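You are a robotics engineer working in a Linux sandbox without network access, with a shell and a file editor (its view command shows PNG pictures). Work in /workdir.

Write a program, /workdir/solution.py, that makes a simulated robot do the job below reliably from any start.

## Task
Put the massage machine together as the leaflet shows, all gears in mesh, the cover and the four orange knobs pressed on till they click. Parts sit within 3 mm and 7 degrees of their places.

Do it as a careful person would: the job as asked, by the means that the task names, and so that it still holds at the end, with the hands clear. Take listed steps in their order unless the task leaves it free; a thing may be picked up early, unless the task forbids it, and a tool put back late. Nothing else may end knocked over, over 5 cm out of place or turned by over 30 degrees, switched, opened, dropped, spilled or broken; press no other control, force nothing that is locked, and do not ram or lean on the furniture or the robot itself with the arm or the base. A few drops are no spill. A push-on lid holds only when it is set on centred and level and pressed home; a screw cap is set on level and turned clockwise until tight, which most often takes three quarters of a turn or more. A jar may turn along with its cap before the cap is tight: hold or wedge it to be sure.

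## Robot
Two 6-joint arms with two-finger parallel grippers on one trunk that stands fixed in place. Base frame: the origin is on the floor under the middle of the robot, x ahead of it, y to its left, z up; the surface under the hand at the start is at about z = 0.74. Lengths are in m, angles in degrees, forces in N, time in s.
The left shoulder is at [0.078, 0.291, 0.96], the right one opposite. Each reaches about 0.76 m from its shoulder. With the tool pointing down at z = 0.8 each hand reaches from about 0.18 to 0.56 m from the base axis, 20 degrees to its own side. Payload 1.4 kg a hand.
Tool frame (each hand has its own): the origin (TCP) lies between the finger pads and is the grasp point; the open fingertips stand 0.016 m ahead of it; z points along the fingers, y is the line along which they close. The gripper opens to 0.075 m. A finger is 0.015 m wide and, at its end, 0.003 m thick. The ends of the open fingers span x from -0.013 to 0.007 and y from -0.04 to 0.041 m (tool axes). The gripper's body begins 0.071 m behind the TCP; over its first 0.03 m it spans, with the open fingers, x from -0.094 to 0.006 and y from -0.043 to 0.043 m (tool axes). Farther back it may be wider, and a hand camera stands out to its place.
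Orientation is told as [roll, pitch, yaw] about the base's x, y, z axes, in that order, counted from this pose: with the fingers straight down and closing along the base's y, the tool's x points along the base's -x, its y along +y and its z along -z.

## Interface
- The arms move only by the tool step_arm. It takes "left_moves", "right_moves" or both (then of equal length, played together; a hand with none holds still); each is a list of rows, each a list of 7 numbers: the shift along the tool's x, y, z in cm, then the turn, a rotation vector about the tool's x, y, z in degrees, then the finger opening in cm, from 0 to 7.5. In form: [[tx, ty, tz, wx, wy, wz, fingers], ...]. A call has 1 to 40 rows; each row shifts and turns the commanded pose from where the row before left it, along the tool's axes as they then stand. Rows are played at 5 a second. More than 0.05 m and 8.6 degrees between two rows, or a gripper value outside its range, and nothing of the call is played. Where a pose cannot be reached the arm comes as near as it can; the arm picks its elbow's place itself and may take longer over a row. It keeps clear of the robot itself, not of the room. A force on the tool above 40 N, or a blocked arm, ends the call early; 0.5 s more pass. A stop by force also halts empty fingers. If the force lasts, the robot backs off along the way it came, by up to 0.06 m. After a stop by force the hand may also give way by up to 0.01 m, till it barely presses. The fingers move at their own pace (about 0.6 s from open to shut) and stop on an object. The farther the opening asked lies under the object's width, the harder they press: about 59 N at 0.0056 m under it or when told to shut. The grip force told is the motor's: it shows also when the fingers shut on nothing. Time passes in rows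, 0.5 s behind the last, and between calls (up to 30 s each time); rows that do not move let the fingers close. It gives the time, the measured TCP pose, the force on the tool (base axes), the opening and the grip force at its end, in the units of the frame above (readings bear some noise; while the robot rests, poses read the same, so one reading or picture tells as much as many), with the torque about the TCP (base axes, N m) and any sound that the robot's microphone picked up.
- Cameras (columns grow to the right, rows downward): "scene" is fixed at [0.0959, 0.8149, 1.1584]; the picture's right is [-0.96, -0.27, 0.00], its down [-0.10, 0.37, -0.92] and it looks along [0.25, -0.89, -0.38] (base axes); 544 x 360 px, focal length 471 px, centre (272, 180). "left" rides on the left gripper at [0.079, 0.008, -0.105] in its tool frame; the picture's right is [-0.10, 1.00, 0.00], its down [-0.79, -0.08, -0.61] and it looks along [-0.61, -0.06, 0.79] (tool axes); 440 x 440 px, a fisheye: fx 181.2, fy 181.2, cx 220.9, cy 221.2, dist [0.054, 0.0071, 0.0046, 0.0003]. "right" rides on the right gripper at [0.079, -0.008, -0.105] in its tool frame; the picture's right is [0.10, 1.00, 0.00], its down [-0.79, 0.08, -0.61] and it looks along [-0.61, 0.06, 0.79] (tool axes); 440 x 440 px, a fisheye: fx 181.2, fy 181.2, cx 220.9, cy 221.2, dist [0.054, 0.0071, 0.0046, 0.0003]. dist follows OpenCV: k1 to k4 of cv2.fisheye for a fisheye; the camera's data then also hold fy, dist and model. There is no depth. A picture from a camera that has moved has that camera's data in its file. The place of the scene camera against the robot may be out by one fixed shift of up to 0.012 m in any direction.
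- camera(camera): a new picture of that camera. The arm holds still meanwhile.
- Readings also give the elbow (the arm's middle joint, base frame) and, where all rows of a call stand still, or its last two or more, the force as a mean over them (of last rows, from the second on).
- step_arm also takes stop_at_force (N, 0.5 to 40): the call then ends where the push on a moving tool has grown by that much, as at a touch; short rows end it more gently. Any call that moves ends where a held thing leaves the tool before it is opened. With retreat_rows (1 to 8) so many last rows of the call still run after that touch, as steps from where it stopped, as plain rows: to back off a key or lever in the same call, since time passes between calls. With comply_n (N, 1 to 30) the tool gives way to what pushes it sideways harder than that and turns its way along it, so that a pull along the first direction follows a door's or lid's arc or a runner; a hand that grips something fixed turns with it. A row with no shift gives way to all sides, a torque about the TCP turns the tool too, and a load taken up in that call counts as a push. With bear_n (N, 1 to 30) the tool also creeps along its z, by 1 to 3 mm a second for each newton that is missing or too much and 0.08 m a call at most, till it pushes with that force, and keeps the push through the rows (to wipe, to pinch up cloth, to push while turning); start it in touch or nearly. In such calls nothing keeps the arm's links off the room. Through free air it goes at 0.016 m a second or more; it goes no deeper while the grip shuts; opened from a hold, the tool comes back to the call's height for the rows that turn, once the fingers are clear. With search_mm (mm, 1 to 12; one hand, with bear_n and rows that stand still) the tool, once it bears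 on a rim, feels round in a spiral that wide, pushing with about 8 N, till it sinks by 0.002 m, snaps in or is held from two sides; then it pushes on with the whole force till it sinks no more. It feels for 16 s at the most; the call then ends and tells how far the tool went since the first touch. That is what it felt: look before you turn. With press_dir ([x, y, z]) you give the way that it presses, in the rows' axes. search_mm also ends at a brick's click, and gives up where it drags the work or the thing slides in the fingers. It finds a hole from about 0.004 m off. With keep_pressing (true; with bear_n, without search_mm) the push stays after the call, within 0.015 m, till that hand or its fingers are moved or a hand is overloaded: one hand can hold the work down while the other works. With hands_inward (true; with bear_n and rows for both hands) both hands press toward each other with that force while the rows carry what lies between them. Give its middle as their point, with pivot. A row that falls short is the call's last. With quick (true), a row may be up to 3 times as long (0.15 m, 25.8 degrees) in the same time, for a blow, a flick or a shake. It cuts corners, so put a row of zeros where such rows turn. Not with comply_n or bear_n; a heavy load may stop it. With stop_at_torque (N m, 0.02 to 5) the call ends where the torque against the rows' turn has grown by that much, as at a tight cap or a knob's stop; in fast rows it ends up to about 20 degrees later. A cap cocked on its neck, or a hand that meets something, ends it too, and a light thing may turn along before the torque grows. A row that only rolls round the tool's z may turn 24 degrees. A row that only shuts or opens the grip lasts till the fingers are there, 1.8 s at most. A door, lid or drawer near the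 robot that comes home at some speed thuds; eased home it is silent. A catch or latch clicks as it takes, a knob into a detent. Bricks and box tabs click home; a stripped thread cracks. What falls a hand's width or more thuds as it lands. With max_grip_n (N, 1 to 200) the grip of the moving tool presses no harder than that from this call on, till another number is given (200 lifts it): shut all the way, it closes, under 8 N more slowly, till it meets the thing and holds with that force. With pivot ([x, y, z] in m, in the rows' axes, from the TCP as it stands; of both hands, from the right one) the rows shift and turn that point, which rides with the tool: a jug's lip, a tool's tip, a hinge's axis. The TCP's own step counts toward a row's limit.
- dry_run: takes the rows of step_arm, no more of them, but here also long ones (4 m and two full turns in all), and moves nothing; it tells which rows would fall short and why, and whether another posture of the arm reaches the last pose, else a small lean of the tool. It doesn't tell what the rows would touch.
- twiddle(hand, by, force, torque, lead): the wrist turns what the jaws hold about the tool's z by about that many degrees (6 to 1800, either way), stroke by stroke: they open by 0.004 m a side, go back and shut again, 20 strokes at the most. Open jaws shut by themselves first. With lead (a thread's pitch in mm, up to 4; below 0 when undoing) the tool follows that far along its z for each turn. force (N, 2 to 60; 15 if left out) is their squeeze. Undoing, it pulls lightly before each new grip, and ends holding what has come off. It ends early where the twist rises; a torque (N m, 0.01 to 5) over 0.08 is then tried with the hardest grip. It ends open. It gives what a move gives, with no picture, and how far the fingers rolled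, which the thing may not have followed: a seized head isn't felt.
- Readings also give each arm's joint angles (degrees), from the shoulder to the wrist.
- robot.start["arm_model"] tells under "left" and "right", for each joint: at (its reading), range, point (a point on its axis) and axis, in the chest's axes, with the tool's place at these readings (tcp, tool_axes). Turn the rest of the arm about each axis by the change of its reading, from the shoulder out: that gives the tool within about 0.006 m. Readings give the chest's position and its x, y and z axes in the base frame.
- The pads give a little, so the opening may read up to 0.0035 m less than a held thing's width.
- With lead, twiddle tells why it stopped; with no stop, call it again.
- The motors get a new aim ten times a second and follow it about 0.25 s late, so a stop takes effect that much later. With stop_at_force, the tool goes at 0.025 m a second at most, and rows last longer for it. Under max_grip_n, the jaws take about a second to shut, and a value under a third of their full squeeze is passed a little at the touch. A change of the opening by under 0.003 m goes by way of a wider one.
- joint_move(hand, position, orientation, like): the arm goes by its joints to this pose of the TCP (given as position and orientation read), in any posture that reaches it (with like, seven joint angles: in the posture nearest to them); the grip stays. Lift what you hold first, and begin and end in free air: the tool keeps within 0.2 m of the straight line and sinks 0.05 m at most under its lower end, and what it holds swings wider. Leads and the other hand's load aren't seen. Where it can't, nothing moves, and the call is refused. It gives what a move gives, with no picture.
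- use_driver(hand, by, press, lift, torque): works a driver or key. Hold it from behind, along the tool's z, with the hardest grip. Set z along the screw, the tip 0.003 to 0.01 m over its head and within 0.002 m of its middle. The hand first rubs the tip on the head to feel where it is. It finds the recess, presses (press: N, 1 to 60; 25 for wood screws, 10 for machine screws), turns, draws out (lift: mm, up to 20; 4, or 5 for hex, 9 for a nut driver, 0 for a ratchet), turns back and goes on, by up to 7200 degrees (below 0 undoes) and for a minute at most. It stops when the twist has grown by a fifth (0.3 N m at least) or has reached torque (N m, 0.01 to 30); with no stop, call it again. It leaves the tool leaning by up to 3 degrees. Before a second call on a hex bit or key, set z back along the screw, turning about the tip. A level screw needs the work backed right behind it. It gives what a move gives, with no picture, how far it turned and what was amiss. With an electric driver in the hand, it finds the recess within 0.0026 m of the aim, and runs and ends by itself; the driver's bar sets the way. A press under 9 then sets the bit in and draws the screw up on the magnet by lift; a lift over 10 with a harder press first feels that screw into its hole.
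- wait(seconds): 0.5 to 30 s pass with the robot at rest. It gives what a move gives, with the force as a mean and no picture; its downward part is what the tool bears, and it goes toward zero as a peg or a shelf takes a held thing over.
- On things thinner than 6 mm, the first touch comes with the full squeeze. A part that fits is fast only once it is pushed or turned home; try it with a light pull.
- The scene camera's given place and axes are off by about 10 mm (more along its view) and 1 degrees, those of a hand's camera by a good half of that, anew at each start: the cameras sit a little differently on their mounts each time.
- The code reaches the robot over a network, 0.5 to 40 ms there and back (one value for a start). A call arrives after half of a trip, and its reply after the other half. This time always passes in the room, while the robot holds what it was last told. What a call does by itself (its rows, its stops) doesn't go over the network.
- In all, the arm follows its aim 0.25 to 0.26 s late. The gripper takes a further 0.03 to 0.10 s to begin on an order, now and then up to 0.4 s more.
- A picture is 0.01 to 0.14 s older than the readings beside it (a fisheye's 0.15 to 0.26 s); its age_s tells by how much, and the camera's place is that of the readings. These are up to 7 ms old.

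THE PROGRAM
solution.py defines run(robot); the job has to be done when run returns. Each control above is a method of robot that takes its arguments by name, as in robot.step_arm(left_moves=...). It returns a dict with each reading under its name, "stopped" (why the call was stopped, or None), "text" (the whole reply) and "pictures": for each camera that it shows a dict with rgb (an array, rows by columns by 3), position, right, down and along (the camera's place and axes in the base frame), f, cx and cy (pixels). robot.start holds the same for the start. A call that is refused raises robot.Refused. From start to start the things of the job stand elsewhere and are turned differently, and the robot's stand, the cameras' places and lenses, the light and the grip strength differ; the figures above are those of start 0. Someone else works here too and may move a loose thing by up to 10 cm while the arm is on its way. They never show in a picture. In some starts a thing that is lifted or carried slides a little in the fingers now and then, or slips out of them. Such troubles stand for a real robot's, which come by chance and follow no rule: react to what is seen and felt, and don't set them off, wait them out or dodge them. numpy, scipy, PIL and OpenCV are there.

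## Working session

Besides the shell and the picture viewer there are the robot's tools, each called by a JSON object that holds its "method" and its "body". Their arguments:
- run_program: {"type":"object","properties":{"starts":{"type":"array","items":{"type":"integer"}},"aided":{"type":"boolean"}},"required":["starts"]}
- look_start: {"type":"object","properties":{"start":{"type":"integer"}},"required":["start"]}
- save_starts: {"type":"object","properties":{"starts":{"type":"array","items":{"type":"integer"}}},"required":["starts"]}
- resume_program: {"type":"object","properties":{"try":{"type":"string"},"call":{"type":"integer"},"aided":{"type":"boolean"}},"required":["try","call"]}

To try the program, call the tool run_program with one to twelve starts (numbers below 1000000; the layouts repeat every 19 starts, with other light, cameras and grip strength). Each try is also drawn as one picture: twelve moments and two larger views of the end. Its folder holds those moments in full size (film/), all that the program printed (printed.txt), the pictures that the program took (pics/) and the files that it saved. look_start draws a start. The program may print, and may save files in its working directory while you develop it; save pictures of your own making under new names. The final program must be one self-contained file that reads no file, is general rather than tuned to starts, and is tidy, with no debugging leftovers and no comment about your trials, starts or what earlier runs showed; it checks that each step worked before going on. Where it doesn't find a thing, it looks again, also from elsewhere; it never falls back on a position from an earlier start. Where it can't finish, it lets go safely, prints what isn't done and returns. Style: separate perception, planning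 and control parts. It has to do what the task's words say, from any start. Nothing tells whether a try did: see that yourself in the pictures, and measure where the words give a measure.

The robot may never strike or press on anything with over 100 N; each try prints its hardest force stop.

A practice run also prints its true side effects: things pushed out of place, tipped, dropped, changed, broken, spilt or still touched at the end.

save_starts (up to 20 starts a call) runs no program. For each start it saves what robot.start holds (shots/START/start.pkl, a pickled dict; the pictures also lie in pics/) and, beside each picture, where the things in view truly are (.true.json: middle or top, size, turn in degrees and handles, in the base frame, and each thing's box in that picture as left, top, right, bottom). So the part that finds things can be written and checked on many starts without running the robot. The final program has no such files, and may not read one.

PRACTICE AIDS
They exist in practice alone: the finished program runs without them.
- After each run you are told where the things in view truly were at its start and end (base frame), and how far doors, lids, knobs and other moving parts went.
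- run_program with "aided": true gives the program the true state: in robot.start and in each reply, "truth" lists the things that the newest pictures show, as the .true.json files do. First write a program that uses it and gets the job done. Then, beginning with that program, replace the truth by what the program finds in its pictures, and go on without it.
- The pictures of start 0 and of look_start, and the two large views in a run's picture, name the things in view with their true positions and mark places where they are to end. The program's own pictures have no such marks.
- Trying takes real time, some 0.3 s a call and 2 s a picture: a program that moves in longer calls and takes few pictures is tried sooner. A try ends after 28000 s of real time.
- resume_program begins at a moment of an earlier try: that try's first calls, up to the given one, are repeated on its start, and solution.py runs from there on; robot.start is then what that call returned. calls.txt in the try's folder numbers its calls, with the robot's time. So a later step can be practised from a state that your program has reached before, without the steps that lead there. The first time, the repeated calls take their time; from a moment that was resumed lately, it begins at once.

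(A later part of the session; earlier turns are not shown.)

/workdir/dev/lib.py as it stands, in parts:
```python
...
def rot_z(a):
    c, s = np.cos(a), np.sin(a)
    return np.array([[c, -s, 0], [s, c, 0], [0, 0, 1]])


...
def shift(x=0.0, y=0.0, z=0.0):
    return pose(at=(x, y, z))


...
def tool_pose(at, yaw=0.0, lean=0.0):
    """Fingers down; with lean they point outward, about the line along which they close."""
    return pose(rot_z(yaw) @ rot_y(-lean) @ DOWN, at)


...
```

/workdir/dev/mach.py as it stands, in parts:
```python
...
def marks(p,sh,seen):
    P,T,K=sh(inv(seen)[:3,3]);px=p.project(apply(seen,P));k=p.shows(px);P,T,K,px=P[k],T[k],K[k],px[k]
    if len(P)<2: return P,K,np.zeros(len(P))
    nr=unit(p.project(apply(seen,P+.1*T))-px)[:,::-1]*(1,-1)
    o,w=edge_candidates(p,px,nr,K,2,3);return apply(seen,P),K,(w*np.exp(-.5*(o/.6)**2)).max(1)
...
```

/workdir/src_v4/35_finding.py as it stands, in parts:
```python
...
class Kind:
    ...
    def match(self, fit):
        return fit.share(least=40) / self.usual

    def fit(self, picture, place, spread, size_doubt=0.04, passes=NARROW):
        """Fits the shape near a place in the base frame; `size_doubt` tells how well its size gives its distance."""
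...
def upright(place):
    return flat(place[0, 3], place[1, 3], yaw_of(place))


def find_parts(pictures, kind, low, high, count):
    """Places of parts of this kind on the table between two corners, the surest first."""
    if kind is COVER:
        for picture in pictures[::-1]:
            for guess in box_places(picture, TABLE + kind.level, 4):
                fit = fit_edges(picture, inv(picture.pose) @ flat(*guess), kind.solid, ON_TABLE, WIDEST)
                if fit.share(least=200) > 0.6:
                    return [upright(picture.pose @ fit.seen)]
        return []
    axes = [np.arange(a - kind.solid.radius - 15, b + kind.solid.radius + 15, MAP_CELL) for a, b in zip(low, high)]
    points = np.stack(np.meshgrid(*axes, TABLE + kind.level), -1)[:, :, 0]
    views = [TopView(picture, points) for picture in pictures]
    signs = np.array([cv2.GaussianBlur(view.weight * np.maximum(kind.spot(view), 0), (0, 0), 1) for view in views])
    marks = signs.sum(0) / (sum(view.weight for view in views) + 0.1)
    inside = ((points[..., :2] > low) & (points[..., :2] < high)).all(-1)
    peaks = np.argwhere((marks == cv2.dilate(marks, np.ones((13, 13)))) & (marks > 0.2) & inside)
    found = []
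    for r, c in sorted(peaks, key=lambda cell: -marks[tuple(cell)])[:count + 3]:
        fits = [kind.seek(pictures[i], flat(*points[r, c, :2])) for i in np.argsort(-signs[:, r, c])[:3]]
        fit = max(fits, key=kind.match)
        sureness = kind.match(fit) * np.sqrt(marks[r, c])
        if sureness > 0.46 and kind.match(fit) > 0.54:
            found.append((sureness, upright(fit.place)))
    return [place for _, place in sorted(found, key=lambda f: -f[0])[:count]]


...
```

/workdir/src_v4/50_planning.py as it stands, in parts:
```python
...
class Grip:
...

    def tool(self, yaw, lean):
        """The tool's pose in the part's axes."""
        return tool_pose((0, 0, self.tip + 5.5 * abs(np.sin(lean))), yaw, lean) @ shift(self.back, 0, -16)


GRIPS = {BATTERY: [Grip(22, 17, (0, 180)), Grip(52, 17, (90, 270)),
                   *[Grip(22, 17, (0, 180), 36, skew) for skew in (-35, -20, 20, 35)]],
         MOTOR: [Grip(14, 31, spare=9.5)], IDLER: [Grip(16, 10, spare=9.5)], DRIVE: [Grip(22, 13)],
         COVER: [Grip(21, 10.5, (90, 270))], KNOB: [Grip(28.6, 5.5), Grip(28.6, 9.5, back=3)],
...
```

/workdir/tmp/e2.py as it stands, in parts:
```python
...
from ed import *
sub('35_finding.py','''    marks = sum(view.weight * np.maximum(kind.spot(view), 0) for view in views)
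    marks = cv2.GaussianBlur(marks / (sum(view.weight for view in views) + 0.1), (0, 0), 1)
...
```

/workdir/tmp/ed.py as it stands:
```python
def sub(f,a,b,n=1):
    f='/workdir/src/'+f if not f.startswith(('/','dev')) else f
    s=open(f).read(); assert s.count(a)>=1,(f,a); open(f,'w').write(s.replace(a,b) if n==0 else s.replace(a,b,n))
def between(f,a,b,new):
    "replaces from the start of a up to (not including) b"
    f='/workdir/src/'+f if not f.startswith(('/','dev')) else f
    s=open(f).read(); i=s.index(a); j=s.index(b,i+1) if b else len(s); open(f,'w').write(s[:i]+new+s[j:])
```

View /workdir/tmp/a.png

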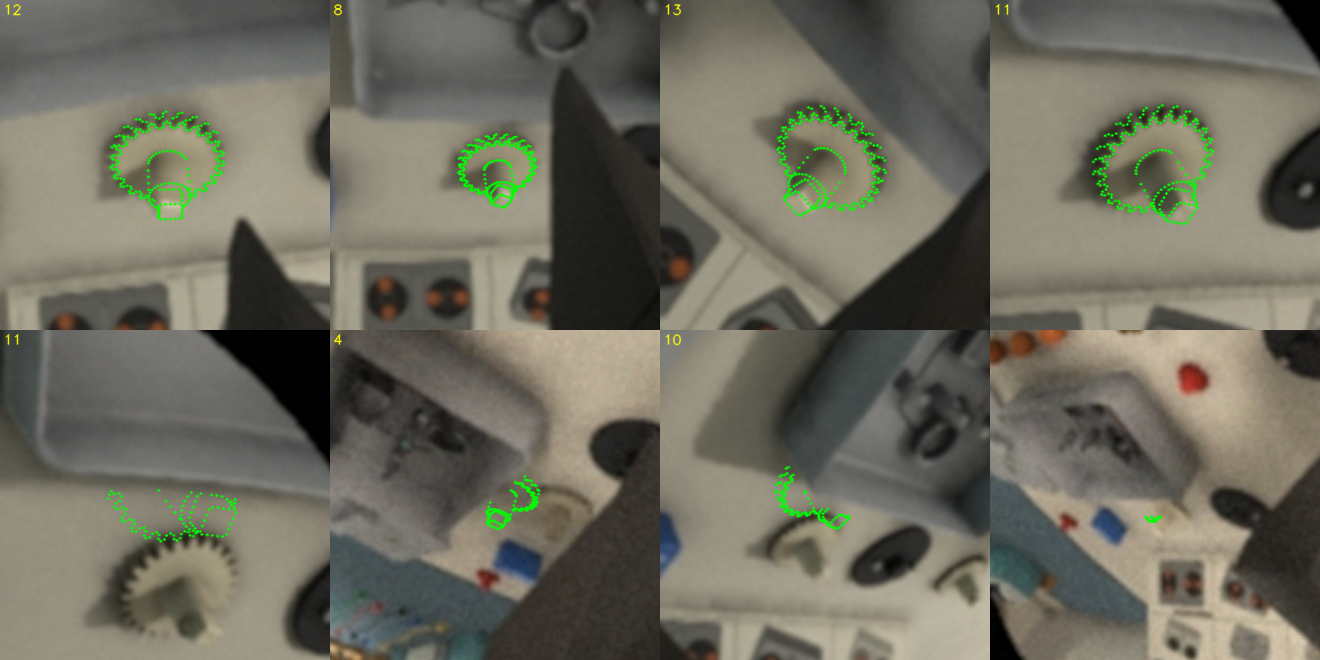

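```bash
cd /workdir && cat > tmp/e1.py <<'EOF'
from ed import *
sub('35_finding.py','''        sureness = kind.match(fit) * np.sqrt(marks[r, c])
        if sureness > 0.46 and kind.match(fit) > 0.54:
            found.append((sureness, upright(fit.place)))
''','''        if kind.match(fit) > max(0.54, 0.46 / np.sqrt(marks[r, c])):
            found.append((sum(map(kind.match, fits + [fit])) * np.sqrt(marks[r, c]), upright(fit.place)))
''')
between('50_planning.py','    def tool(self, yaw, lean):','GRIPS =','''    def tool(self, yaw, lean):
        """The tool's pose in the part's axes. Leaning fingers hold with a corner, so they reach further on."""
        slant = abs(np.sin(lean))
        tips = rot_z(yaw) @ (9 * np.sin(lean) * slant, 0, self.tip + 7.5 * slant)
        return tool_pose(tips, yaw, lean) @ shift(self.back, 0, -16)


''')
EOF
cd tmp && python e1.py && cd .. && ./build.sh dev/none.py && cat dev/stocktest.py && export OMP_NUM_THREADS=1 OPENBLAS_NUM_THREADS=1 && time python dev/plansim.py 0 0 7 11 1 6 17 28
```

```text
from stock import *
import time
for d in sorted(g for r in sys.argv[1:] for g in glob.glob(f'/workdir/runs/{int(r):03d}_start*')):
    run,s=int(d.split('/')[-1][:3]),int(d.split('start')[1]);L,N=loadrun(run,s)
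    sc,P=survey(run,s);sc.take_stock(P)
    from held import WORD
    T={}
    for n in N[:14]:
        for t in L[n['call']][2].get('truth') or []: T[(t['name'],round(t['centre'][0],2),round(t['centre'][1],2))]=np.array(t['centre'][:2])*1e3
    bad=[(p.kind.name,p.place[:2,3].round()) for p in sc.loose if T and min([np.linalg.norm(c-p.place[:2,3]) for k,c in T.items() if WORD[p.kind.name] in k[0]]+[99])>25]
    print(s,[k.name for k in KINDS if sc.missing(k)],bad,end=' | ',flush=True)
(21, 0, 0) batR0 motR0 idlL0 idlR50* idlR0 driL0 driL20 covR0 disL0 disL0 knoL10 knoR10 knoL10 knoL-8
(21, 7, 0) batR30* batR0 motL40* motR0 idlR20 idlL0* idlR0 driL40* driR20 driR50* driR20 covR0 disR10 disR20 knoR0 knoR0 knoR10 knoR0
(21, 11, 0) batR50*(7) batR20 motR30 idlR20 idlL20 driL30 driR30 covR10 disL10 disL30 knoL10 knoR10 knoR10 knoR30
(22, 1, 0) batR30 motL10 idlL20 idlR30 driL20 driR30 covR20 disL0 disL20 knoL0 knoL10 knoR10 knoL20(6)
(22, 6, 0) batL50* batL10 motL30 idlL10 idlR20 driL30 driR30 covR10 disL0 disL20 knoL0 knoL10 knoR10 knoR30
(22, 17, 0) batR30* batR0 motL30 idlL30 idlR30 driR30 driL40* driR0 covR10 disR10 disL0* disR0 knoR10 knoR0 knoR0 knoR30
(23, 28, 0) batR40* batR0 motR20 idlR20 idlR50* idlR10 driL40* driR20 driR40* driR10 covR10 disL30 disL50* disR10 knoR20 knoR20 knoR10 knoL20* knoR10
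real	3m24.958s
user	5m23.000s
sys	0m2.839s
```

```bash
cd /workdir && export OMP_NUM_THREADS=1 OPENBLAS_NUM_THREADS=1 && time python dev/plansim.py 1,2,3 0 7 11 1 6 28 8 18 2>&1 | tail -30
```

```text
(21, 0, 1) batR0 motR10 idlL0 idlR50* idlR0 driL0 driL0 covR0 disL0 disL0 knoL10 knoR10 knoL0 knoL-8
(21, 0, 2) batR0 motR0 idlL0 idlR50* idlR0 driL0 driL20 covR0 disL0 disL10 knoL10 knoR10 knoL10 knoR-4
(21, 0, 3) batR0 motR10 idlL0 idlR50* idlR0 driL0 driL20 covR0 disL0 disL0 knoL10 knoR10 knoL10 knoL-8
(21, 7, 1) batR30* batR0 motL40* motR0 idlR20 idlL0* idlR0 driL40* driR20 driR50* driR20 covR0 disR10 disR20 knoR0 knoR0 knoR10 knoR10
(21, 7, 2) batR30* batR0 motL40* motR0 idlR20 idlL0* idlR0 driR50* driR0 driL40* driR20 covR0 disR0 disR20 knoR0 knoR0 knoR10 knoR0
(21, 7, 3) batR30* batR0 motL40* motR0 idlR20 idlL0* idlR0 driL40* driR20 driR50* driR20 covR0 disR10 disR20 knoR0 knoR0 knoR10 knoR10
(21, 11, 1) batR50*(7) batR20 motR30 idlR20 idlL20 driL30 driR30 covR10 disL0 disL30 knoL10 knoR10 knoR10 knoR30
(21, 11, 2) batR50*(6) batR20 motR30 idlR20 idlL20 driR30 driL30 covR10 disL10 disL30 knoL0 knoR10 knoR10 knoR30
(21, 11, 3) batR50*(6) batR20 motR30 idlR20 idlL20 driR30 driL30 covR10 disL10 disL30 knoL10 knoR10 knoR10 knoR30
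(22, 1, 1) batR30 motL0 idlL10 idlR30 driL20 driR30 covR20 disL0 disL20 knoL0 knoL0 knoR10 knoL20
(22, 1, 2) batR30 motL10 idlL20 idlR30 driL20 driR30 covR10 disL0 disL20 knoL0 knoL10 knoR10 knoL50*(6) knoR10
(22, 1, 3) batR30 motL10 idlL20 idlR30 driL20 driR30 covR10 disL0 disL20 knoL0 knoL10 knoR10 knoL20(5)
(22, 6, 1) batL50* batL0 motL30 idlL10 idlR20 driL30 driR30 covR10 disL0 disL20 knoL0 knoL10 knoR10 knoR30
(22, 6, 2) batL50* batR0 motL30 idlL10 idlR20 driR30 driL30 covR10 disL10 disL20 knoL0 knoL10 knoR0 knoR30
(22, 6, 3) batL50* batL10 motL30 idlL10 idlR20 driL30 driR30 covR10 disL0 disL20 knoL0 knoL10 knoR10 knoR30
(22, 8, 1) batR0 motR10 idlL0 idlR0 knoL0*(7) driR0 driL0 covR0 disL0 disL0 knoL0 knoR0 knoL0 knoR-8
(22, 8, 2) batR0 motR0 idlL0 idlR0 knoR0*(7) driR0 driL0 covR0 disL0 disR0 knoR0 knoR0 knoL0 knoR-16
(22, 8, 3) batR0 motR10 idlL0 idlR0 knoL0*(7) driR0 driL0 covR0 disL0 disR0 knoR0 knoL0 knoL0 knoR-8
(22, 18, 1) batR10 motL0 idlL0 idlR0 knoR-4* driR0 driL0 covR0 disL10 disL0 knoR0 knoL10 knoL0 knoL-8
(22, 18, 2) batR10 motR0 idlR0 idlL0 knoR-4* driR0 driL0 covR0 disR10 disL0 knoR0 knoL10 knoL0 knoR-4
(22, 18, 3) batR10 motR0 idlL0 idlR0 knoR-4* driR0 driL0 covR0 disR10 disL0 knoR0 knoL10 knoL0 knoL-8
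(23, 28, 1) batR40* batR0 motR20 idlR20 idlR50* idlR10 driL40* driR20 driR40* driR10 covR10 disL30 disL50* disR10 knoR20 knoR20 knoR10 knoL20* knoR10
(23, 28, 2) batR40* batR0 motR20 idlR20 idlR50* idlR10 driL40* driR10 driR40* driR10 covR10 disL30 disL50* disR10 knoR20 knoR10 knoR10 knoL20* knoR10
(23, 28, 3) batR40* batR0 motR20 idlR20 idlR50* idlR10 driL40* driR10 driR40* driR10 covR10 disL30 disL50* disR10 knoR20 knoR20 knoR10 knoL20* knoR10
real	8m16.621s
user	14m52.176s
sys	0m6.282s
```

```bash
cd /workdir/dev && export OMP_NUM_THREADS=1 OPENBLAS_NUM_THREADS=1 && cp lib.py /tmp/lib_before.py && (nohup python stocktest.py 21 22 23 > ../tmp/stock.out 2>&1 &) ; sleep 2; echo started
```

```text
started
```

{"method": "run_program", "body": {"starts": [47,19,26,49,20,44,55,23,24,29,31,32], "aided": true}}

```text
start 47: the program ran to its end; ended at 793 s after 442 calls; force stops 0; side effects: none; picture: runs/024_start47/film.png
truly, at the start (base frame, m): machine housing middle [0.508, -0.111, 0.765], turned -88.0 degrees; gear motor middle [0.363, 0.058, 0.76], turned 20.0 degrees; battery pack middle [0.694, -0.258, 0.757], turned 179.0 degrees; idler gear middle [0.446, 0.069, 0.75], turned 137.0 degrees; drive gear middle [0.653, 0.149, 0.761], turned -177.0 degrees; kneading disc middle [0.657, 0.01, 0.751], turned -82.0 degrees; idler gear middle [0.708, -0.386, 0.75], turned 59.0 degrees; drive gear middle [0.662, -0.116, 0.761], turned -20.0 degrees; kneading disc middle [0.418, 0.21, 0.751], turned 115.0 degrees; massage knob middle [0.368, -0.076, 0.753], turned 85.0 degrees; massage knob middle [0.573, 0.176, 0.753], turned -153.0 degrees; massage knob middle [0.377, -0.14, 0.753], turned 106.0 degrees; massage knob middle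 [0.381, -0.205, 0.753], turned 81.0 degrees; machine cover middle [0.511, -0.377, 0.752], turned -14.0 degrees
truly, at the end (base frame, m): machine housing middle [0.508, -0.111, 0.765], turned -88.0 degrees; kneading disc middle [0.511, -0.171, 0.809], turned -170.0 degrees; kneading disc middle [0.506, -0.051, 0.809], turned 91.0 degrees; massage knob middle [0.506, -0.079, 0.819], turned 160.0 degrees; massage knob middle [0.483, -0.176, 0.819], turned -135.0 degrees; massage knob middle [0.505, -0.022, 0.819], turned -178.0 degrees; massage knob middle [0.539, -0.165, 0.819], turned 112.0 degrees; machine cover middle [0.508, -0.111, 0.798], turned -88.0 degrees

start 19: the program ran to its end; ended at 583 s after 399 calls; force stops 0; side effects: none; picture: runs/024_start19/film.png
truly, at the start (base frame, m): machine housing middle [0.361, 0.04, 0.765], turned -90.0 degrees; gear motor middle [0.522, -0.121, 0.76], turned 42.0 degrees; battery pack middle [0.498, -0.192, 0.757], turned 132.0 degrees; idler gear middle [0.561, 0.234, 0.75], turned -72.0 degrees; drive gear middle [0.439, 0.347, 0.761], turned -103.0 degrees; kneading disc middle [0.424, 0.213, 0.751], turned -93.0 degrees; idler gear middle [0.688, -0.164, 0.75], turned -64.0 degrees; drive gear middle [0.517, 0.023, 0.761], turned -70.0 degrees; kneading disc middle [0.294, 0.309, 0.751], turned 76.0 degrees; massage knob middle [0.233, 0.223, 0.753], turned 96.0 degrees; massage knob middle [0.247, 0.153, 0.753], turned 87.0 degrees; massage knob middle [0.216, -0.078, 0.753], turned 108.0 degrees; massage knob middle [0.428, -0.14, 0.753], turned 3.0 degrees; machine cover middle [0.302, -0.236, 0.752], turned 100.0 degrees; machine leaflet middle [0.71, 0.09, 0.873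], turned -92.0 degrees
truly, at the end (base frame, m): machine housing middle [0.361, 0.04, 0.765], turned -90.0 degrees; kneading disc middle [0.36, -0.02, 0.809], turned -171.0 degrees; kneading disc middle [0.361, 0.101, 0.809], turned 90.0 degrees; massage knob middle [0.332, -0.024, 0.819], turned -51.0 degrees; massage knob middle [0.361, 0.129, 0.819], turned 86.0 degrees; massage knob middle [0.389, -0.016, 0.819], turned 80.0 degrees; massage knob middle [0.361, 0.072, 0.819], turned 96.0 degrees; machine cover middle [0.361, 0.04, 0.798], turned 90.0 degrees; green plug middle [0.459, -0.624, 0.748], turned 1.0 degrees; black plug middle [0.543, -0.626, 0.748], turned 1.0 degrees

start 26: the program ran to its end; ended at 671 s after 421 calls; force stops 0; side effects: none; picture: runs/024_start26/film.png
truly, at the start (base frame, m): machine housing middle [0.453, -0.203, 0.765], turned -88.0 degrees; gear motor middle [0.631, 0.106, 0.76], turned 128.0 degrees; battery pack middle [0.611, -0.067, 0.757], turned 3.0 degrees; idler gear middle [0.492, 0.171, 0.75], turned -112.0 degrees; drive gear middle [0.614, 0.015, 0.761], turned 0.0 degrees; kneading disc middle [0.488, 0.025, 0.751], turned -90.0 degrees; idler gear middle [0.595, -0.143, 0.75], turned 126.0 degrees; drive gear middle [0.719, -0.43, 0.761], turned -105.0 degrees; kneading disc middle [0.372, 0.089, 0.751], turned -68.0 degrees; massage knob middle [0.313, -0.175, 0.753], turned 87.0 degrees; massage knob middle [0.398, -0.015, 0.753], turned 37.0 degrees; massage knob middle [0.33, -0.002, 0.753], turned 56.0 degrees; massage knob middle [0.32, -0.119, 0.753], turned -129.0 degrees; machine cover middle [0.474, -0.443, 0.752], turned 171.0 degrees
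truly, at the end (base frame, m): machine housing middle [0.453, -0.203, 0.765], turned -88.0 degrees; gear motor middle [0.48, -0.187, 0.767], turned 111.0 degrees; battery pack middle [0.41, -0.205, 0.764], turned 93.0 degrees; idler gear middle [0.453, -0.218, 0.777], turned 92.0 degrees; drive gear middle [0.45, -0.143, 0.788], turned 3.0 degrees; kneading disc middle [0.455, -0.263, 0.809], turned -170.0 degrees; idler gear middle [0.452, -0.188, 0.777], turned 107.0 degrees; drive gear middle [0.455, -0.263, 0.788], turned 10.0 degrees; kneading disc middle [0.451, -0.143, 0.809], turned 92.0 degrees; massage knob middle [0.483, -0.258, 0.819], turned -1.0 degrees; massage knob middle [0.452, -0.172, 0.819], turned 129.0 degrees; massage knob middle [0.45, -0.115, 0.819], turned 119.0 degrees; massage knob middle [0.427, -0.268, 0.819], turned 159.0 degrees; machine cover middle [0.453, -0.203, 0.798], turned 92.0 degrees

start 49: the program ran to its end; ended at 158 s after 95 calls; force stops 0; side effects: none; picture: runs/024_start49/film.png
truly, at the start (base frame, m): machine housing middle [0.454, -0.046, 0.765], turned -90.0 degrees; gear motor middle [0.588, -0.023, 0.76], turned -39.0 degrees; battery pack middle [0.723, -0.332, 0.757], turned 137.0 degrees; idler gear middle [0.59, 0.192, 0.75], turned -105.0 degrees; drive gear middle [0.615, 0.108, 0.761], turned -29.0 degrees; kneading disc middle [0.479, 0.175, 0.751], turned -101.0 degrees; idler gear middle [0.619, -0.3, 0.75], turned -91.0 degrees; drive gear middle [0.635, -0.114, 0.761], turned -78.0 degrees; kneading disc middle [0.37, 0.125, 0.751], turned -90.0 degrees; massage knob middle [0.33, 0.018, 0.753], turned 69.0 degrees; massage knob middle [0.317, -0.058, 0.753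], turned 122.0 degrees; massage knob middle [0.372, 0.201, 0.753], turned 88.0 degrees; massage knob middle [0.335, -0.13, 0.753], turned 145.0 degrees; machine cover middle [0.46, -0.278, 0.752], turned 9.0 degrees
truly, at the end (base frame, m): machine housing middle [0.455, -0.046, 0.765], turned -90.0 degrees; gear motor middle [0.588, -0.023, 0.76], turned -39.0 degrees; battery pack middle [0.415, -0.045, 0.766], turned 90.0 degrees; idler gear middle [0.59, 0.192, 0.75], turned -105.0 degrees; drive gear middle [0.615, 0.108, 0.761], turned -29.0 degrees; kneading disc middle [0.479, 0.175, 0.751], turned -101.0 degrees; idler gear middle [0.619, -0.3, 0.75], turned -91.0 degrees; drive gear middle [0.635, -0.114, 0.761], turned -78.0 degrees; kneading disc middle [0.37, 0.125, 0.751], turned -90.0 degrees; massage knob middle [0.33, 0.018, 0.753], turned 69.0 degrees; massage knob middle [0.317, -0.058, 0.753], turned 122.0 degrees; massage knob middle [0.372, 0.201, 0.753], turned 88.0 degrees; massage knob middle [0.335, -0.13, 0.753], turned 145.0 degrees; machine cover middle [0.46, -0.278, 0.752], turned 9.0 degrees

start 20: the program ran to its end; ended at 675 s after 437 calls; force stops 0; side effects: none; picture: runs/024_start20/film.png
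truly, at the start (base frame, m): machine housing middle [0.455, 0.02, 0.765], turned -90.0 degrees; gear motor middle [0.435, 0.348, 0.76], turned -136.0 degrees; battery pack middle [0.603, -0.156, 0.757], turned -115.0 degrees; idler gear middle [0.576, 0.36, 0.75], turned -84.0 degrees; drive gear middle [0.588, 0.142, 0.761], turned -94.0 degrees; kneading disc middle [0.519, 0.254, 0.751], turned -87.0 degrees; idler gear middle [0.654, -0.265, 0.75], turned -45.0 degrees; drive gear middle [0.587, -0.025, 0.761], turned -91.0 degrees; kneading disc middle [0.405, 0.221, 0.751], turned -99.0 degrees; massage knob middle [0.324, 0.098, 0.753], turned -166.0 degrees; massage knob middle [0.581, 0.073, 0.753], turned 4.0 degrees; massage knob middle [0.309, 0.042, 0.753], turned 154.0 degrees; massage knob middle [0.331, -0.05, 0.753], turned 100.0 degrees; machine cover middle [0.432, -0.221, 0.752], turned 166.0 degrees
truly, at the end (base frame, m): machine housing middle [0.455, 0.02, 0.765], turned -90.0 degrees; kneading disc middle [0.455, -0.04, 0.809], turned 2.0 degrees; kneading disc middle [0.455, 0.081, 0.809], turned -88.0 degrees; massage knob middle [0.427, -0.041, 0.819], turned 174.0 degrees; massage knob middle [0.484, -0.039, 0.819], turned 31.0 degrees; massage knob middle [0.453, 0.109, 0.819], turned -146.0 degrees; massage knob middle [0.456, 0.052, 0.819], turned 163.0 degrees; machine cover middle [0.455, 0.02, 0.798], turned 90.0 degrees; green plug middle [0.559, -0.624, 0.748], turned 1.0 degrees

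start 44: the program ran to its end; ended at 574 s after 367 calls; force stops 0; side effects: none; picture: runs/024_start44/film.png
truly, at the start (base frame, m): machine housing middle [0.461, -0.01, 0.765], turned -90.0 degrees; gear motor middle [0.584, 0.042, 0.76], turned -81.0 degrees; battery pack middle [0.647, -0.002, 0.757], turned -110.0 degrees; idler gear middle [0.548, 0.138, 0.75], turned 16.0 degrees; drive gear middle [0.631, 0.133, 0.761], turned -99.0 degrees; kneading disc middle [0.53, 0.233, 0.751], turned 8.0 degrees; idler gear middle [0.607, -0.247, 0.75], turned -40.0 degrees; drive gear middle [0.6, -0.08, 0.761], turned -90.0 degrees; kneading disc middle [0.378, 0.179, 0.751], turned -93.0 degrees; massage knob middle [0.393, 0.257, 0.753], turned -176.0 degrees; massage knob middle [0.345, 0.018, 0.753], turned -24.0 degrees; massage knob middle [0.637, -0.186, 0.753], turned -41.0 degrees; massage knob middle [0.324, -0.108, 0.753], turned -160.0 degrees; machine cover middle [0.434, -0.29, 0.752], turned -20.0 degrees
truly, at the end (base frame, m): machine housing middle [0.461, -0.01, 0.765], turned -90.0 degrees; kneading disc middle [0.46, -0.071, 0.809], turned 2.0 degrees; kneading disc middle [0.461, 0.05, 0.809], turned -87.0 degrees; massage knob middle [0.463, 0.022, 0.819], turned 94.0 degrees; massage knob middle [0.432, -0.072, 0.819], turned -27.0 degrees; massage knob middle [0.489, -0.07, 0.819], turned -17.0 degrees; massage knob middle [0.46, 0.079, 0.819], turned -96.0 degrees; machine cover middle [0.461, -0.01, 0.798], turned -90.0 degrees; green plug middle [0.559, -0.674, 0.748], turned 1.0 degrees

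start 55: the program ran to its end; ended at 642 s after 408 calls; force stops 0; side effects: none; picture: runs/024_start55/film.png
truly, at the start (base frame, m): machine housing middle [0.468, -0.119, 0.765], turned -89.0 degrees; gear motor middle [0.614, 0.069, 0.76], turned -159.0 degrees; battery pack middle [0.638, -0.268, 0.757], turned -31.0 degrees; idler gear middle [0.55, 0.148, 0.75], turned 29.0 degrees; drive gear middle [0.62, -0.014, 0.761], turned 122.0 degrees; kneading disc middle [0.443, 0.213, 0.751], turned 3.0 degrees; idler gear middle [0.621, -0.399, 0.75], turned -90.0 degrees; drive gear middle [0.614, -0.108, 0.761], turned -90.0 degrees; kneading disc middle [0.38, 0.092, 0.751], turned 163.0 degrees; massage knob middle [0.517, 0.063, 0.753], turned -44.0 degrees; massage knob middle [0.341, -0.01, 0.753], turned -43.0 degrees; massage knob middle [0.328, -0.089, 0.753], turned 74.0 degrees; massage knob middle [0.325, -0.144, 0.753], turned 86.0 degrees; machine cover middle [0.44, -0.336, 0.752], turned 6.0 degrees
truly, at the end (base frame, m): machine housing middle [0.468, -0.119, 0.765], turned -89.0 degrees; kneading disc middle [0.469, -0.179, 0.809], turned -168.0 degrees; kneading disc middle [0.467, -0.058, 0.809], turned 90.0 degrees; massage knob middle [0.497, -0.173, 0.819], turned -40.0 degrees; massage knob middle [0.467, -0.086, 0.819], turned -12.0 degrees; massage knob middle [0.466, -0.029, 0.819], turned 62.0 degrees; massage knob middle [0.441, -0.185, 0.819], turned 22.0 degrees; machine cover middle [0.468, -0.119, 0.798], turned -89.0 degrees

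start 23: the program ran to its end; ended at 494 s after 339 calls; force stops 0; side effects: none; picture: runs/024_start23/film.png
truly, at the start (base frame, m): machine housing middle [0.409, 0.04, 0.765], turned -89.0 degrees; gear motor middle [0.568, -0.153, 0.76], turned 102.0 degrees; battery pack middle [0.632, -0.214, 0.757], turned -175.0 degrees; idler gear middle [0.41, 0.362, 0.75], turned 154.0 degrees; drive gear middle [0.535, 0.332, 0.761], turned -59.0 degrees; kneading disc middle [0.445, 0.218, 0.751], turned -90.0 degrees; idler gear middle [0.549, -0.099, 0.75], turned -175.0 degrees; drive gear middle [0.55, 0.008, 0.761], turned 110.0 degrees; kneading disc middle [0.33, 0.215, 0.751], turned -87.0 degrees; massage knob middle [0.55, 0.146, 0.753], turned -13.0 degrees; massage knob middle [0.274, 0.11, 0.753], turned 75.0 degrees; massage knob middle [0.282, 0.036, 0.753], turned 95.0 degrees; massage knob middle [0.284, -0.049, 0.753], turned 77.0 degrees; machine cover middle [0.384, -0.227, 0.752], turned 83.0 degrees; green plug middle [0.509, -0.624, 0.748], turned 1.0 degrees; black plug middle [0.593, -0.626, 0.748], turned 1.0 degrees
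truly, at the end (base frame, m): machine housing middle [0.409, 0.04, 0.765], turned -89.0 degrees; kneading disc middle [0.41, -0.02, 0.809], turned -175.0 degrees; kneading disc middle [0.409, 0.101, 0.809], turned -88.0 degrees; massage knob middle [0.438, -0.018, 0.819], turned -72.0 degrees; massage knob middle [0.41, 0.072, 0.819], turned 93.0 degrees; massage knob middle [0.381, -0.023, 0.819], turned -116.0 degrees; massage knob middle [0.408, 0.129, 0.819], turned 137.0 degrees; machine cover middle [0.409, 0.04, 0.798], turned 91.0 degrees; green plug middle [0.509, -0.624, 0.748], turned 1.0 degrees; black plug middle [0.593, -0.626, 0.748], turned 1.0 degrees

start 24: the program ran to its end; ended at 495 s after 354 calls; force stops 0; side effects: none; picture: runs/024_start24/film.png
truly, at the start (base frame, m): machine housing middle [0.345, 0.038, 0.765], turned -89.0 degrees; gear motor middle [0.556, 0.249, 0.76], turned 15.0 degrees; battery pack middle [0.552, -0.145, 0.757], turned -63.0 degrees; idler gear middle [0.492, 0.287, 0.75], turned -76.0 degrees; drive gear middle [0.49, 0.115, 0.761], turned -37.0 degrees; kneading disc middle [0.395, 0.31, 0.751], turned 100.0 degrees; idler gear middle [0.511, -0.234, 0.75], turned -158.0 degrees; drive gear middle [0.457, -0.121, 0.761], turned 1.0 degrees; kneading disc middle [0.264, 0.22, 0.751], turned -90.0 degrees; massage knob middle [0.22, 0.142, 0.753], turned 160.0 degrees; massage knob middle [0.262, 0.302, 0.753], turned -34.0 degrees; massage knob middle [0.231, 0.079, 0.753], turned -49.0 degrees; massage knob middle [0.382, 0.214, 0.753], turned -113.0 degrees; machine cover middle [0.351, -0.288, 0.752], turned -2.0 degrees
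truly, at the end (base frame, m): machine housing middle [0.345, 0.038, 0.765], turned -89.0 degrees; kneading disc middle [0.346, -0.022, 0.809], turned 7.0 degrees; kneading disc middle [0.344, 0.099, 0.809], turned -87.0 degrees; massage knob middle [0.318, -0.025, 0.819], turned 114.0 degrees; massage knob middle [0.343, 0.127, 0.819], turned -170.0 degrees; massage knob middle [0.375, -0.018, 0.819], turned -34.0 degrees; massage knob middle [0.346, 0.07, 0.819], turned 173.0 degrees; machine cover middle [0.345, 0.038, 0.798], turned -89.0 degrees; green plug middle [0.459, -0.624, 0.748], turned 1.0 degrees; black plug middle [0.543, -0.626, 0.748], turned 1.0 degrees

start 29: the program ran to its end; ended at 481 s after 349 calls; force stops 0; side effects: none; picture: runs/024_start29/film.png
truly, at the start (base frame, m): machine housing middle [0.411, -0.01, 0.765], turned -90.0 degrees; gear motor middle [0.553, 0.002, 0.76], turned -104.0 degrees; battery pack middle [0.541, -0.241, 0.757], turned -22.0 degrees; idler gear middle [0.434, 0.274, 0.75], turned 170.0 degrees; drive gear middle [0.591, 0.273, 0.761], turned 75.0 degrees; kneading disc middle [0.431, 0.179, 0.751], turned -94.0 degrees; idler gear middle [0.49, -0.171, 0.75], turned 59.0 degrees; drive gear middle [0.596, -0.086, 0.761], turned -72.0 degrees; kneading disc middle [0.312, 0.213, 0.751], turned -172.0 degrees; massage knob middle [0.593, 0.197, 0.753], turned 128.0 degrees; massage knob middle [0.296, 0.06, 0.753], turned 34.0 degrees; massage knob middle [0.292, -0.043, 0.753], turned 85.0 degrees; massage knob middle [0.281, -0.118, 0.753], turned 74.0 degrees; machine cover middle [0.347, -0.296, 0.752], turned 174.0 degrees
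truly, at the end (base frame, m): machine housing middle [0.411, -0.01, 0.765], turned -90.0 degrees; kneading disc middle [0.411, -0.071, 0.809], turned -173.0 degrees; kneading disc middle [0.411, 0.051, 0.809], turned -88.0 degrees; massage knob middle [0.383, -0.074, 0.819], turned 130.0 degrees; massage knob middle [0.439, -0.067, 0.819], turned -117.0 degrees; massage knob middle [0.412, 0.022, 0.819], turned 160.0 degrees; massage knob middle [0.411, 0.079, 0.819], turned -31.0 degrees; machine cover middle [0.411, -0.01, 0.798], turned 90.0 degrees; green plug middle [0.509, -0.674, 0.748], turned 1.0 degrees

start 31: the program ran to its end; ended at 474 s after 354 calls; force stops 0; side effects: none; picture: runs/024_start31/film.png
truly, at the start (base frame, m): machine housing middle [0.367, -0.024, 0.765], turned -94.0 degrees; gear motor middle [0.553, 0.021, 0.76], turned 173.0 degrees; battery pack middle [0.495, -0.13, 0.757], turned -163.0 degrees; idler gear middle [0.551, 0.106, 0.75], turned 120.0 degrees; drive gear middle [0.488, 0.291, 0.761], turned -159.0 degrees; kneading disc middle [0.383, 0.175, 0.751], turned -95.0 degrees; idler gear middle [0.491, -0.198, 0.75], turned 143.0 degrees; drive gear middle [0.644, -0.268, 0.761], turned -59.0 degrees; kneading disc middle [0.251, 0.182, 0.751], turned -92.0 degrees; massage knob middle [0.394, 0.26, 0.753], turned 55.0 degrees; massage knob middle [0.525, 0.171, 0.753], turned -96.0 degrees; massage knob middle [0.222, -0.021, 0.753], turned 101.0 degrees; massage knob middle [0.224, -0.178, 0.753], turned 31.0 degrees; machine cover middle [0.347, -0.289, 0.752], turned 92.0 degrees; machine leaflet middle [0.697, 0.015, 0.873], turned -91.0 degrees
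truly, at the end (base frame, m): machine housing middle [0.367, -0.024, 0.765], turned -94.0 degrees; kneading disc middle [0.371, 0.037, 0.809], turned 84.0 degrees; kneading disc middle [0.363, -0.084, 0.809], turned 6.0 degrees; massage knob middle [0.374, 0.065, 0.819], turned -26.0 degrees; massage knob middle [0.368, 0.008, 0.819], turned 138.0 degrees; massage knob middle [0.334, -0.087, 0.819], turned -51.0 degrees; massage knob middle [0.391, -0.081, 0.819], turned 29.0 degrees; machine cover middle [0.367, -0.024, 0.798], turned 86.0 degrees; green plug middle [0.459, -0.674, 0.748], turned 1.0 degrees; black plug middle [0.543, -0.676, 0.748], turned 1.0 degrees

start 32: the program ran to its end; ended at 543 s after 374 calls; force stops 0; side effects: none; picture: runs/024_start32/film.png
truly, at the start (base frame, m): machine housing middle [0.361, -0.01, 0.765], turned -90.0 degrees; gear motor middle [0.545, 0.192, 0.76], turned 43.0 degrees; battery pack middle [0.494, -0.338, 0.757], turned -88.0 degrees; idler gear middle [0.498, -0.071, 0.75], turned 83.0 degrees; drive gear middle [0.509, 0.093, 0.761], turned -95.0 degrees; kneading disc middle [0.42, 0.329, 0.751], turned 179.0 degrees; idler gear middle [0.595, -0.289, 0.75], turned 113.0 degrees; drive gear middle [0.508, -0.163, 0.761], turned -35.0 degrees; kneading disc middle [0.257, 0.177, 0.751], turned -89.0 degrees; massage knob middle [0.339, 0.301, 0.753], turned -147.0 degrees; massage knob middle [0.382, 0.15, 0.753], turned -13.0 degrees; massage knob middle [0.226, -0.018, 0.753], turned -35.0 degrees; massage knob middle [0.248, -0.086, 0.753], turned 96.0 degrees; machine cover middle [0.324, -0.217, 0.752], turned -2.0 degrees; machine leaflet middle [0.697, 0.056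, 0.873], turned -89.0 degrees
truly, at the end (base frame, m): machine housing middle [0.361, -0.01, 0.765], turned -90.0 degrees; kneading disc middle [0.361, 0.05, 0.809], turned -91.0 degrees; kneading disc middle [0.361, -0.07, 0.809], turned -171.0 degrees; massage knob middle [0.362, 0.078, 0.819], turned 120.0 degrees; massage knob middle [0.361, 0.021, 0.819], turned 180.0 degrees; massage knob middle [0.389, -0.066, 0.819], turned -79.0 degrees; massage knob middle [0.333, -0.075, 0.819], turned 36.0 degrees; machine cover middle [0.361, -0.01, 0.798], turned -90.0 degrees; green plug middle [0.459, -0.674, 0.748], turned 1.0 degrees; black plug middle [0.543, -0.676, 0.748], turned 1.0 degrees
```

```bash
cd /workdir; python dev/sum.py 24; cat tmp/stock.out; echo; cut -c1-220 runs/024_start49/dev.txt | tail -60
```

```text
19:  batR0w:bwb motR0:b idlL0:bw idlR50*: [the idler was not gripped.] idlR50*: idlR0:b driL0:b driL20:b covR0:nnb!b disL0:b disL0:b knoL0:bp! knoR10:bp! knoL-8:lgbp! knoR-8:lgbp!
20:  batR30w:b motL0:b idlL0:b idlR40*: idlL10:b driL20:b driR30:gb covR20:nnb!w disL0:b disL20:<#241{'stopped': 'stopped in row 7 (left hand): the held thing left the too> [a part slipped out of the left hand.] disL20:<#282{'stopped': 'stopped in row 7 (left hand): the held thing left the too> [a part slipped out of the left hand.] disL20:b knoL0:bp! knoL0:!b knoL0:bwp! knoL20:bp!
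23:  batR30*: batR0w:b motR20:b idlL0:b idlR20:b driL10:b driL30:gbl covR10:nnb!w disL0:b disL10:b knoL0:bp! knoL0:!b knoL10:!b knoL20:bp!
24:  batR10w:b motL0:b idlL0:b idlR0:b knoL20*: driL0:b driR0:b covR0:nn!b disL0:b disL0:b knoL0:bp! knoL0:bp! knoL0:bp! knoL-4:gbp!
26:  batR30*: batR10w:bw motL40*: motR0:b idlR20:b idlL0*: idlR0:bw driL40*: driR20:b driR50*:g driR20:gb covR0:nn!b disR0:b disR20:b knoR0:bp! knoR0:bp! knoR10:bp! knoR0:bp!
29:  batR0w:b motR30:b idlR0:b idlL10:b driL20:b driR30:b covR0:nn!bll disL0:b disL20:b knoL0:bp! knoL10:gbnp! knoL20:bp! knoR0:l [the knob is not between the fingers.] knoR0:g!b
31: l batR0w:b motR30:b idlR0:b idlL0:b driL0:b driR30:b covR0:nn!b disL0:b disL10:b knoL0:bp! knoL0:!b knoR-8:bp! knoL-4:lg!b
32:  batR0w:b motL20:l [the motor is not between the fingers.]l motL10:b idlR0:b idlR20:b knoR20*: driR0:b driL10:bw covR0:nn!b disL0:b disL10:b knoL0:bp! knoL0:bp! knoR10:lgbp! knoR0:bp!
44:  batL50w*:lg batR0w:bw motL30:gb idlL10:b idlR20:b driR30:gbn driL30:bn covR10:nn!b disL0:b disL20:b knoL10:bp! knoL0:bp! knoL20:bp! knoR30:bp!
47:  batR40*: batR20w:b motR20:b idlR20:b idlR50*:g idlR0:b driR40*:g driR20:b driL40*: driR0:b covR10:nn!b disL30:b disL50*:g disR10:b knoR20:bp! knoR20:bp! knoR10:bp! knoL20*: knoR10:bp!
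49:  batR50*: batR20w:bppp [Stopped, because a battery cannot be pressed home. Not in place: batte]
55:  batR30*: batR0w:b motL30:b idlL30:b idlR20:b driR30:gb driL40*: driR0:b covR0:nnbwbbn!b disR10:b disL0*: disR0:b knoR10:bp! knoR10:bp! knoR0:bp! knoR30:bwp!
0 [] [] | 10 [] [] | 11 [] [] | 13 [] [] | 3 [] [] | 7 [] [] | 1 [] [] | 12 [] [] | 15 [] [] | 16 [] [] | 17 [] [] | 18 [] [] | 2 [] [] | 4 [] [] | 5 [] [] | 6 [] [] | 8 [] [] | 9 [] [] | 1 [] [] | 14 [] [] | 21 [] [] | 22 [] [] | 25 [] [] | 27 [] [] | 28 [] [] | 3 [] [] | 30 [] [] | 33 [] [] | 36 [] [] | 9 [] [] | 
stock [('bat', 712, -340), ('mot', 580, -28), ('idl', 586, 185), ('idl', 609, -307), ('dri', 612, 102), ('dri', 629, -120), ('cov', 450, -285), ('dis', 475, 170), ('dis', 366, 121), ('kno', 369, 196), ('kno', 324, 14), (
  #31 loose True [ 716.4 -341.2] -43 true-est [-1.6 -1.2 -1.9 -0.5  0. ]
#31 t72 PICK battery right lean 50 heading -24 width 22 cost 9.5 via table
  #33 loose True [ 716.5 -341.7] -44 true-est [-2.2 -1.4 -0.4  0.1  0. ]
  #36 trim [-3.3  2.5  1.6] -> [ 0.7 -0.   5.3] [-0.1 -0.  -0.4] n 3
  #39 trim [ 0.6 -0.3  2.4] -> [ 0.6 -0.3  2.4] [-0.  -0.2  0.1] n 0
  #39 at grasp [-2.2 -0. ] z 2.3
  #41 gripped True w21.3 [23.  -0.  26.8]
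  #53 loose True [ 594.7 -194.7] -44 true-est [ 1.3 -0.7  0.   0.5  0. ]
#53 t105 PICK battery right lean 20 heading 44 width 52 cost 1.5 
  #55 loose True [ 594.4 -197.2] -44 true-est [-1.2 -0.4 -0.   0.2  0. ]
  #55 trim [-0.1  0.  -0.6] -> [-0.1  0.  -0.6] [ 0.5 -0.1  0.6] n 0
  #57 trim [-2.9 -0.1 -4.4] -> [ 0.4  0.4 -4.3] [-0.1  0.1 -0.5] n 1
  #57 at grasp [ 0.9 -0.1] z -4.3
  #59 gripped True w51.2 [ 7.2  0.3 29.2]
  #62 look est [-0.3  2.7 54.6 -0.3  0.4 -0. ] true [ 0.   1.8 54.4  0.   0. ] F [ 0.1 -1.4  1.8] w51.2
  #62 held est [-0.3  3.1 54.7  1.2  0.3  0. ] true [ 0.   1.8 54.4  0.   0. ] F [ 0.1 -1.4  1.8] w51.2
  #65 look est [ 1.1  0.6 16.7 -0.  -0.1 -0. ] true [ 1.  -0.2 17.4  0.   1. ] F [0.8 0.9 1. ] w51.2
  #65 held est [ 1.1  0.6  5.8  0.2 -0.1 -0.2] true [ 1.  -0.2 17.4  0.   1. ] F [0.8 0.9 1. ] w51.2
  #66 trim [  0.5  -1.1 -10.7] -> [ -0.2  -0.2 -12.2] [-0.2 -0.1  0.3] n 1
  #68 bear6 est [ 1.3 -2.1 -0.2 -0.3  0.  -0.2] true  F [-0.4 -0.3  0.4] w51.2
  #69 look est [ 1.3 -2.1 -0.2 -0.3  0.1 -0.2] true [ 1.  -3.2 11.4  0.   2. ] F [-0.4 -0.3  0.4] w51.2
  #69 home? battery [ 0.   0.   0.  -0.2  0.1 -1.3] true [ 1.  -3.2 11.4  0.   2. ]
DONE battery [ 0.8 -0.   5.9  0.   0.3  0.3] true [ 0.   3.8  2.4  0.  62. ]
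PRESS 10
  #74 trim [0.3 1.3 0. ] -> [0.3 1.3 0. ] [-0.1 -0.2  0.1] n 0
DONE battery [ 0.1 -0.   6.8  0.   0.   0. ] true [-1.   3.8  3.4  0.  70. ]
PRESS 18
  #81 trim [1.1 1.2 0.3] -> [-0.6 -0.3 -1. ] [ 0.   0.  -0.3] n 1
DONE battery [ 0.2 -0.   6.3  0.   0.1  0.2] true [-1.   3.8  2.4  0.  65. ]
PRESS 28
  #89 trim [1.3 0.9 2. ] -> [ 0.3  0.9 -0.2] [-0.3 -0.3  0.1] n 2
DONE battery [ 0.4 -0.   6.2  0.   0.2 -0.1] true [-1.   2.8  2.4  0.  67. ]
DONE battery [ 0.4 -0.   6.2  0.   0.2 -0.2] true [-1.   2.8  2.4  0.  67. ]
Stopped, because a battery cannot be pressed home. Not in place: battery, motor, idler, idler, drive gear, drive gear, cover, disc, disc, knob, knob, knob, knob.
```

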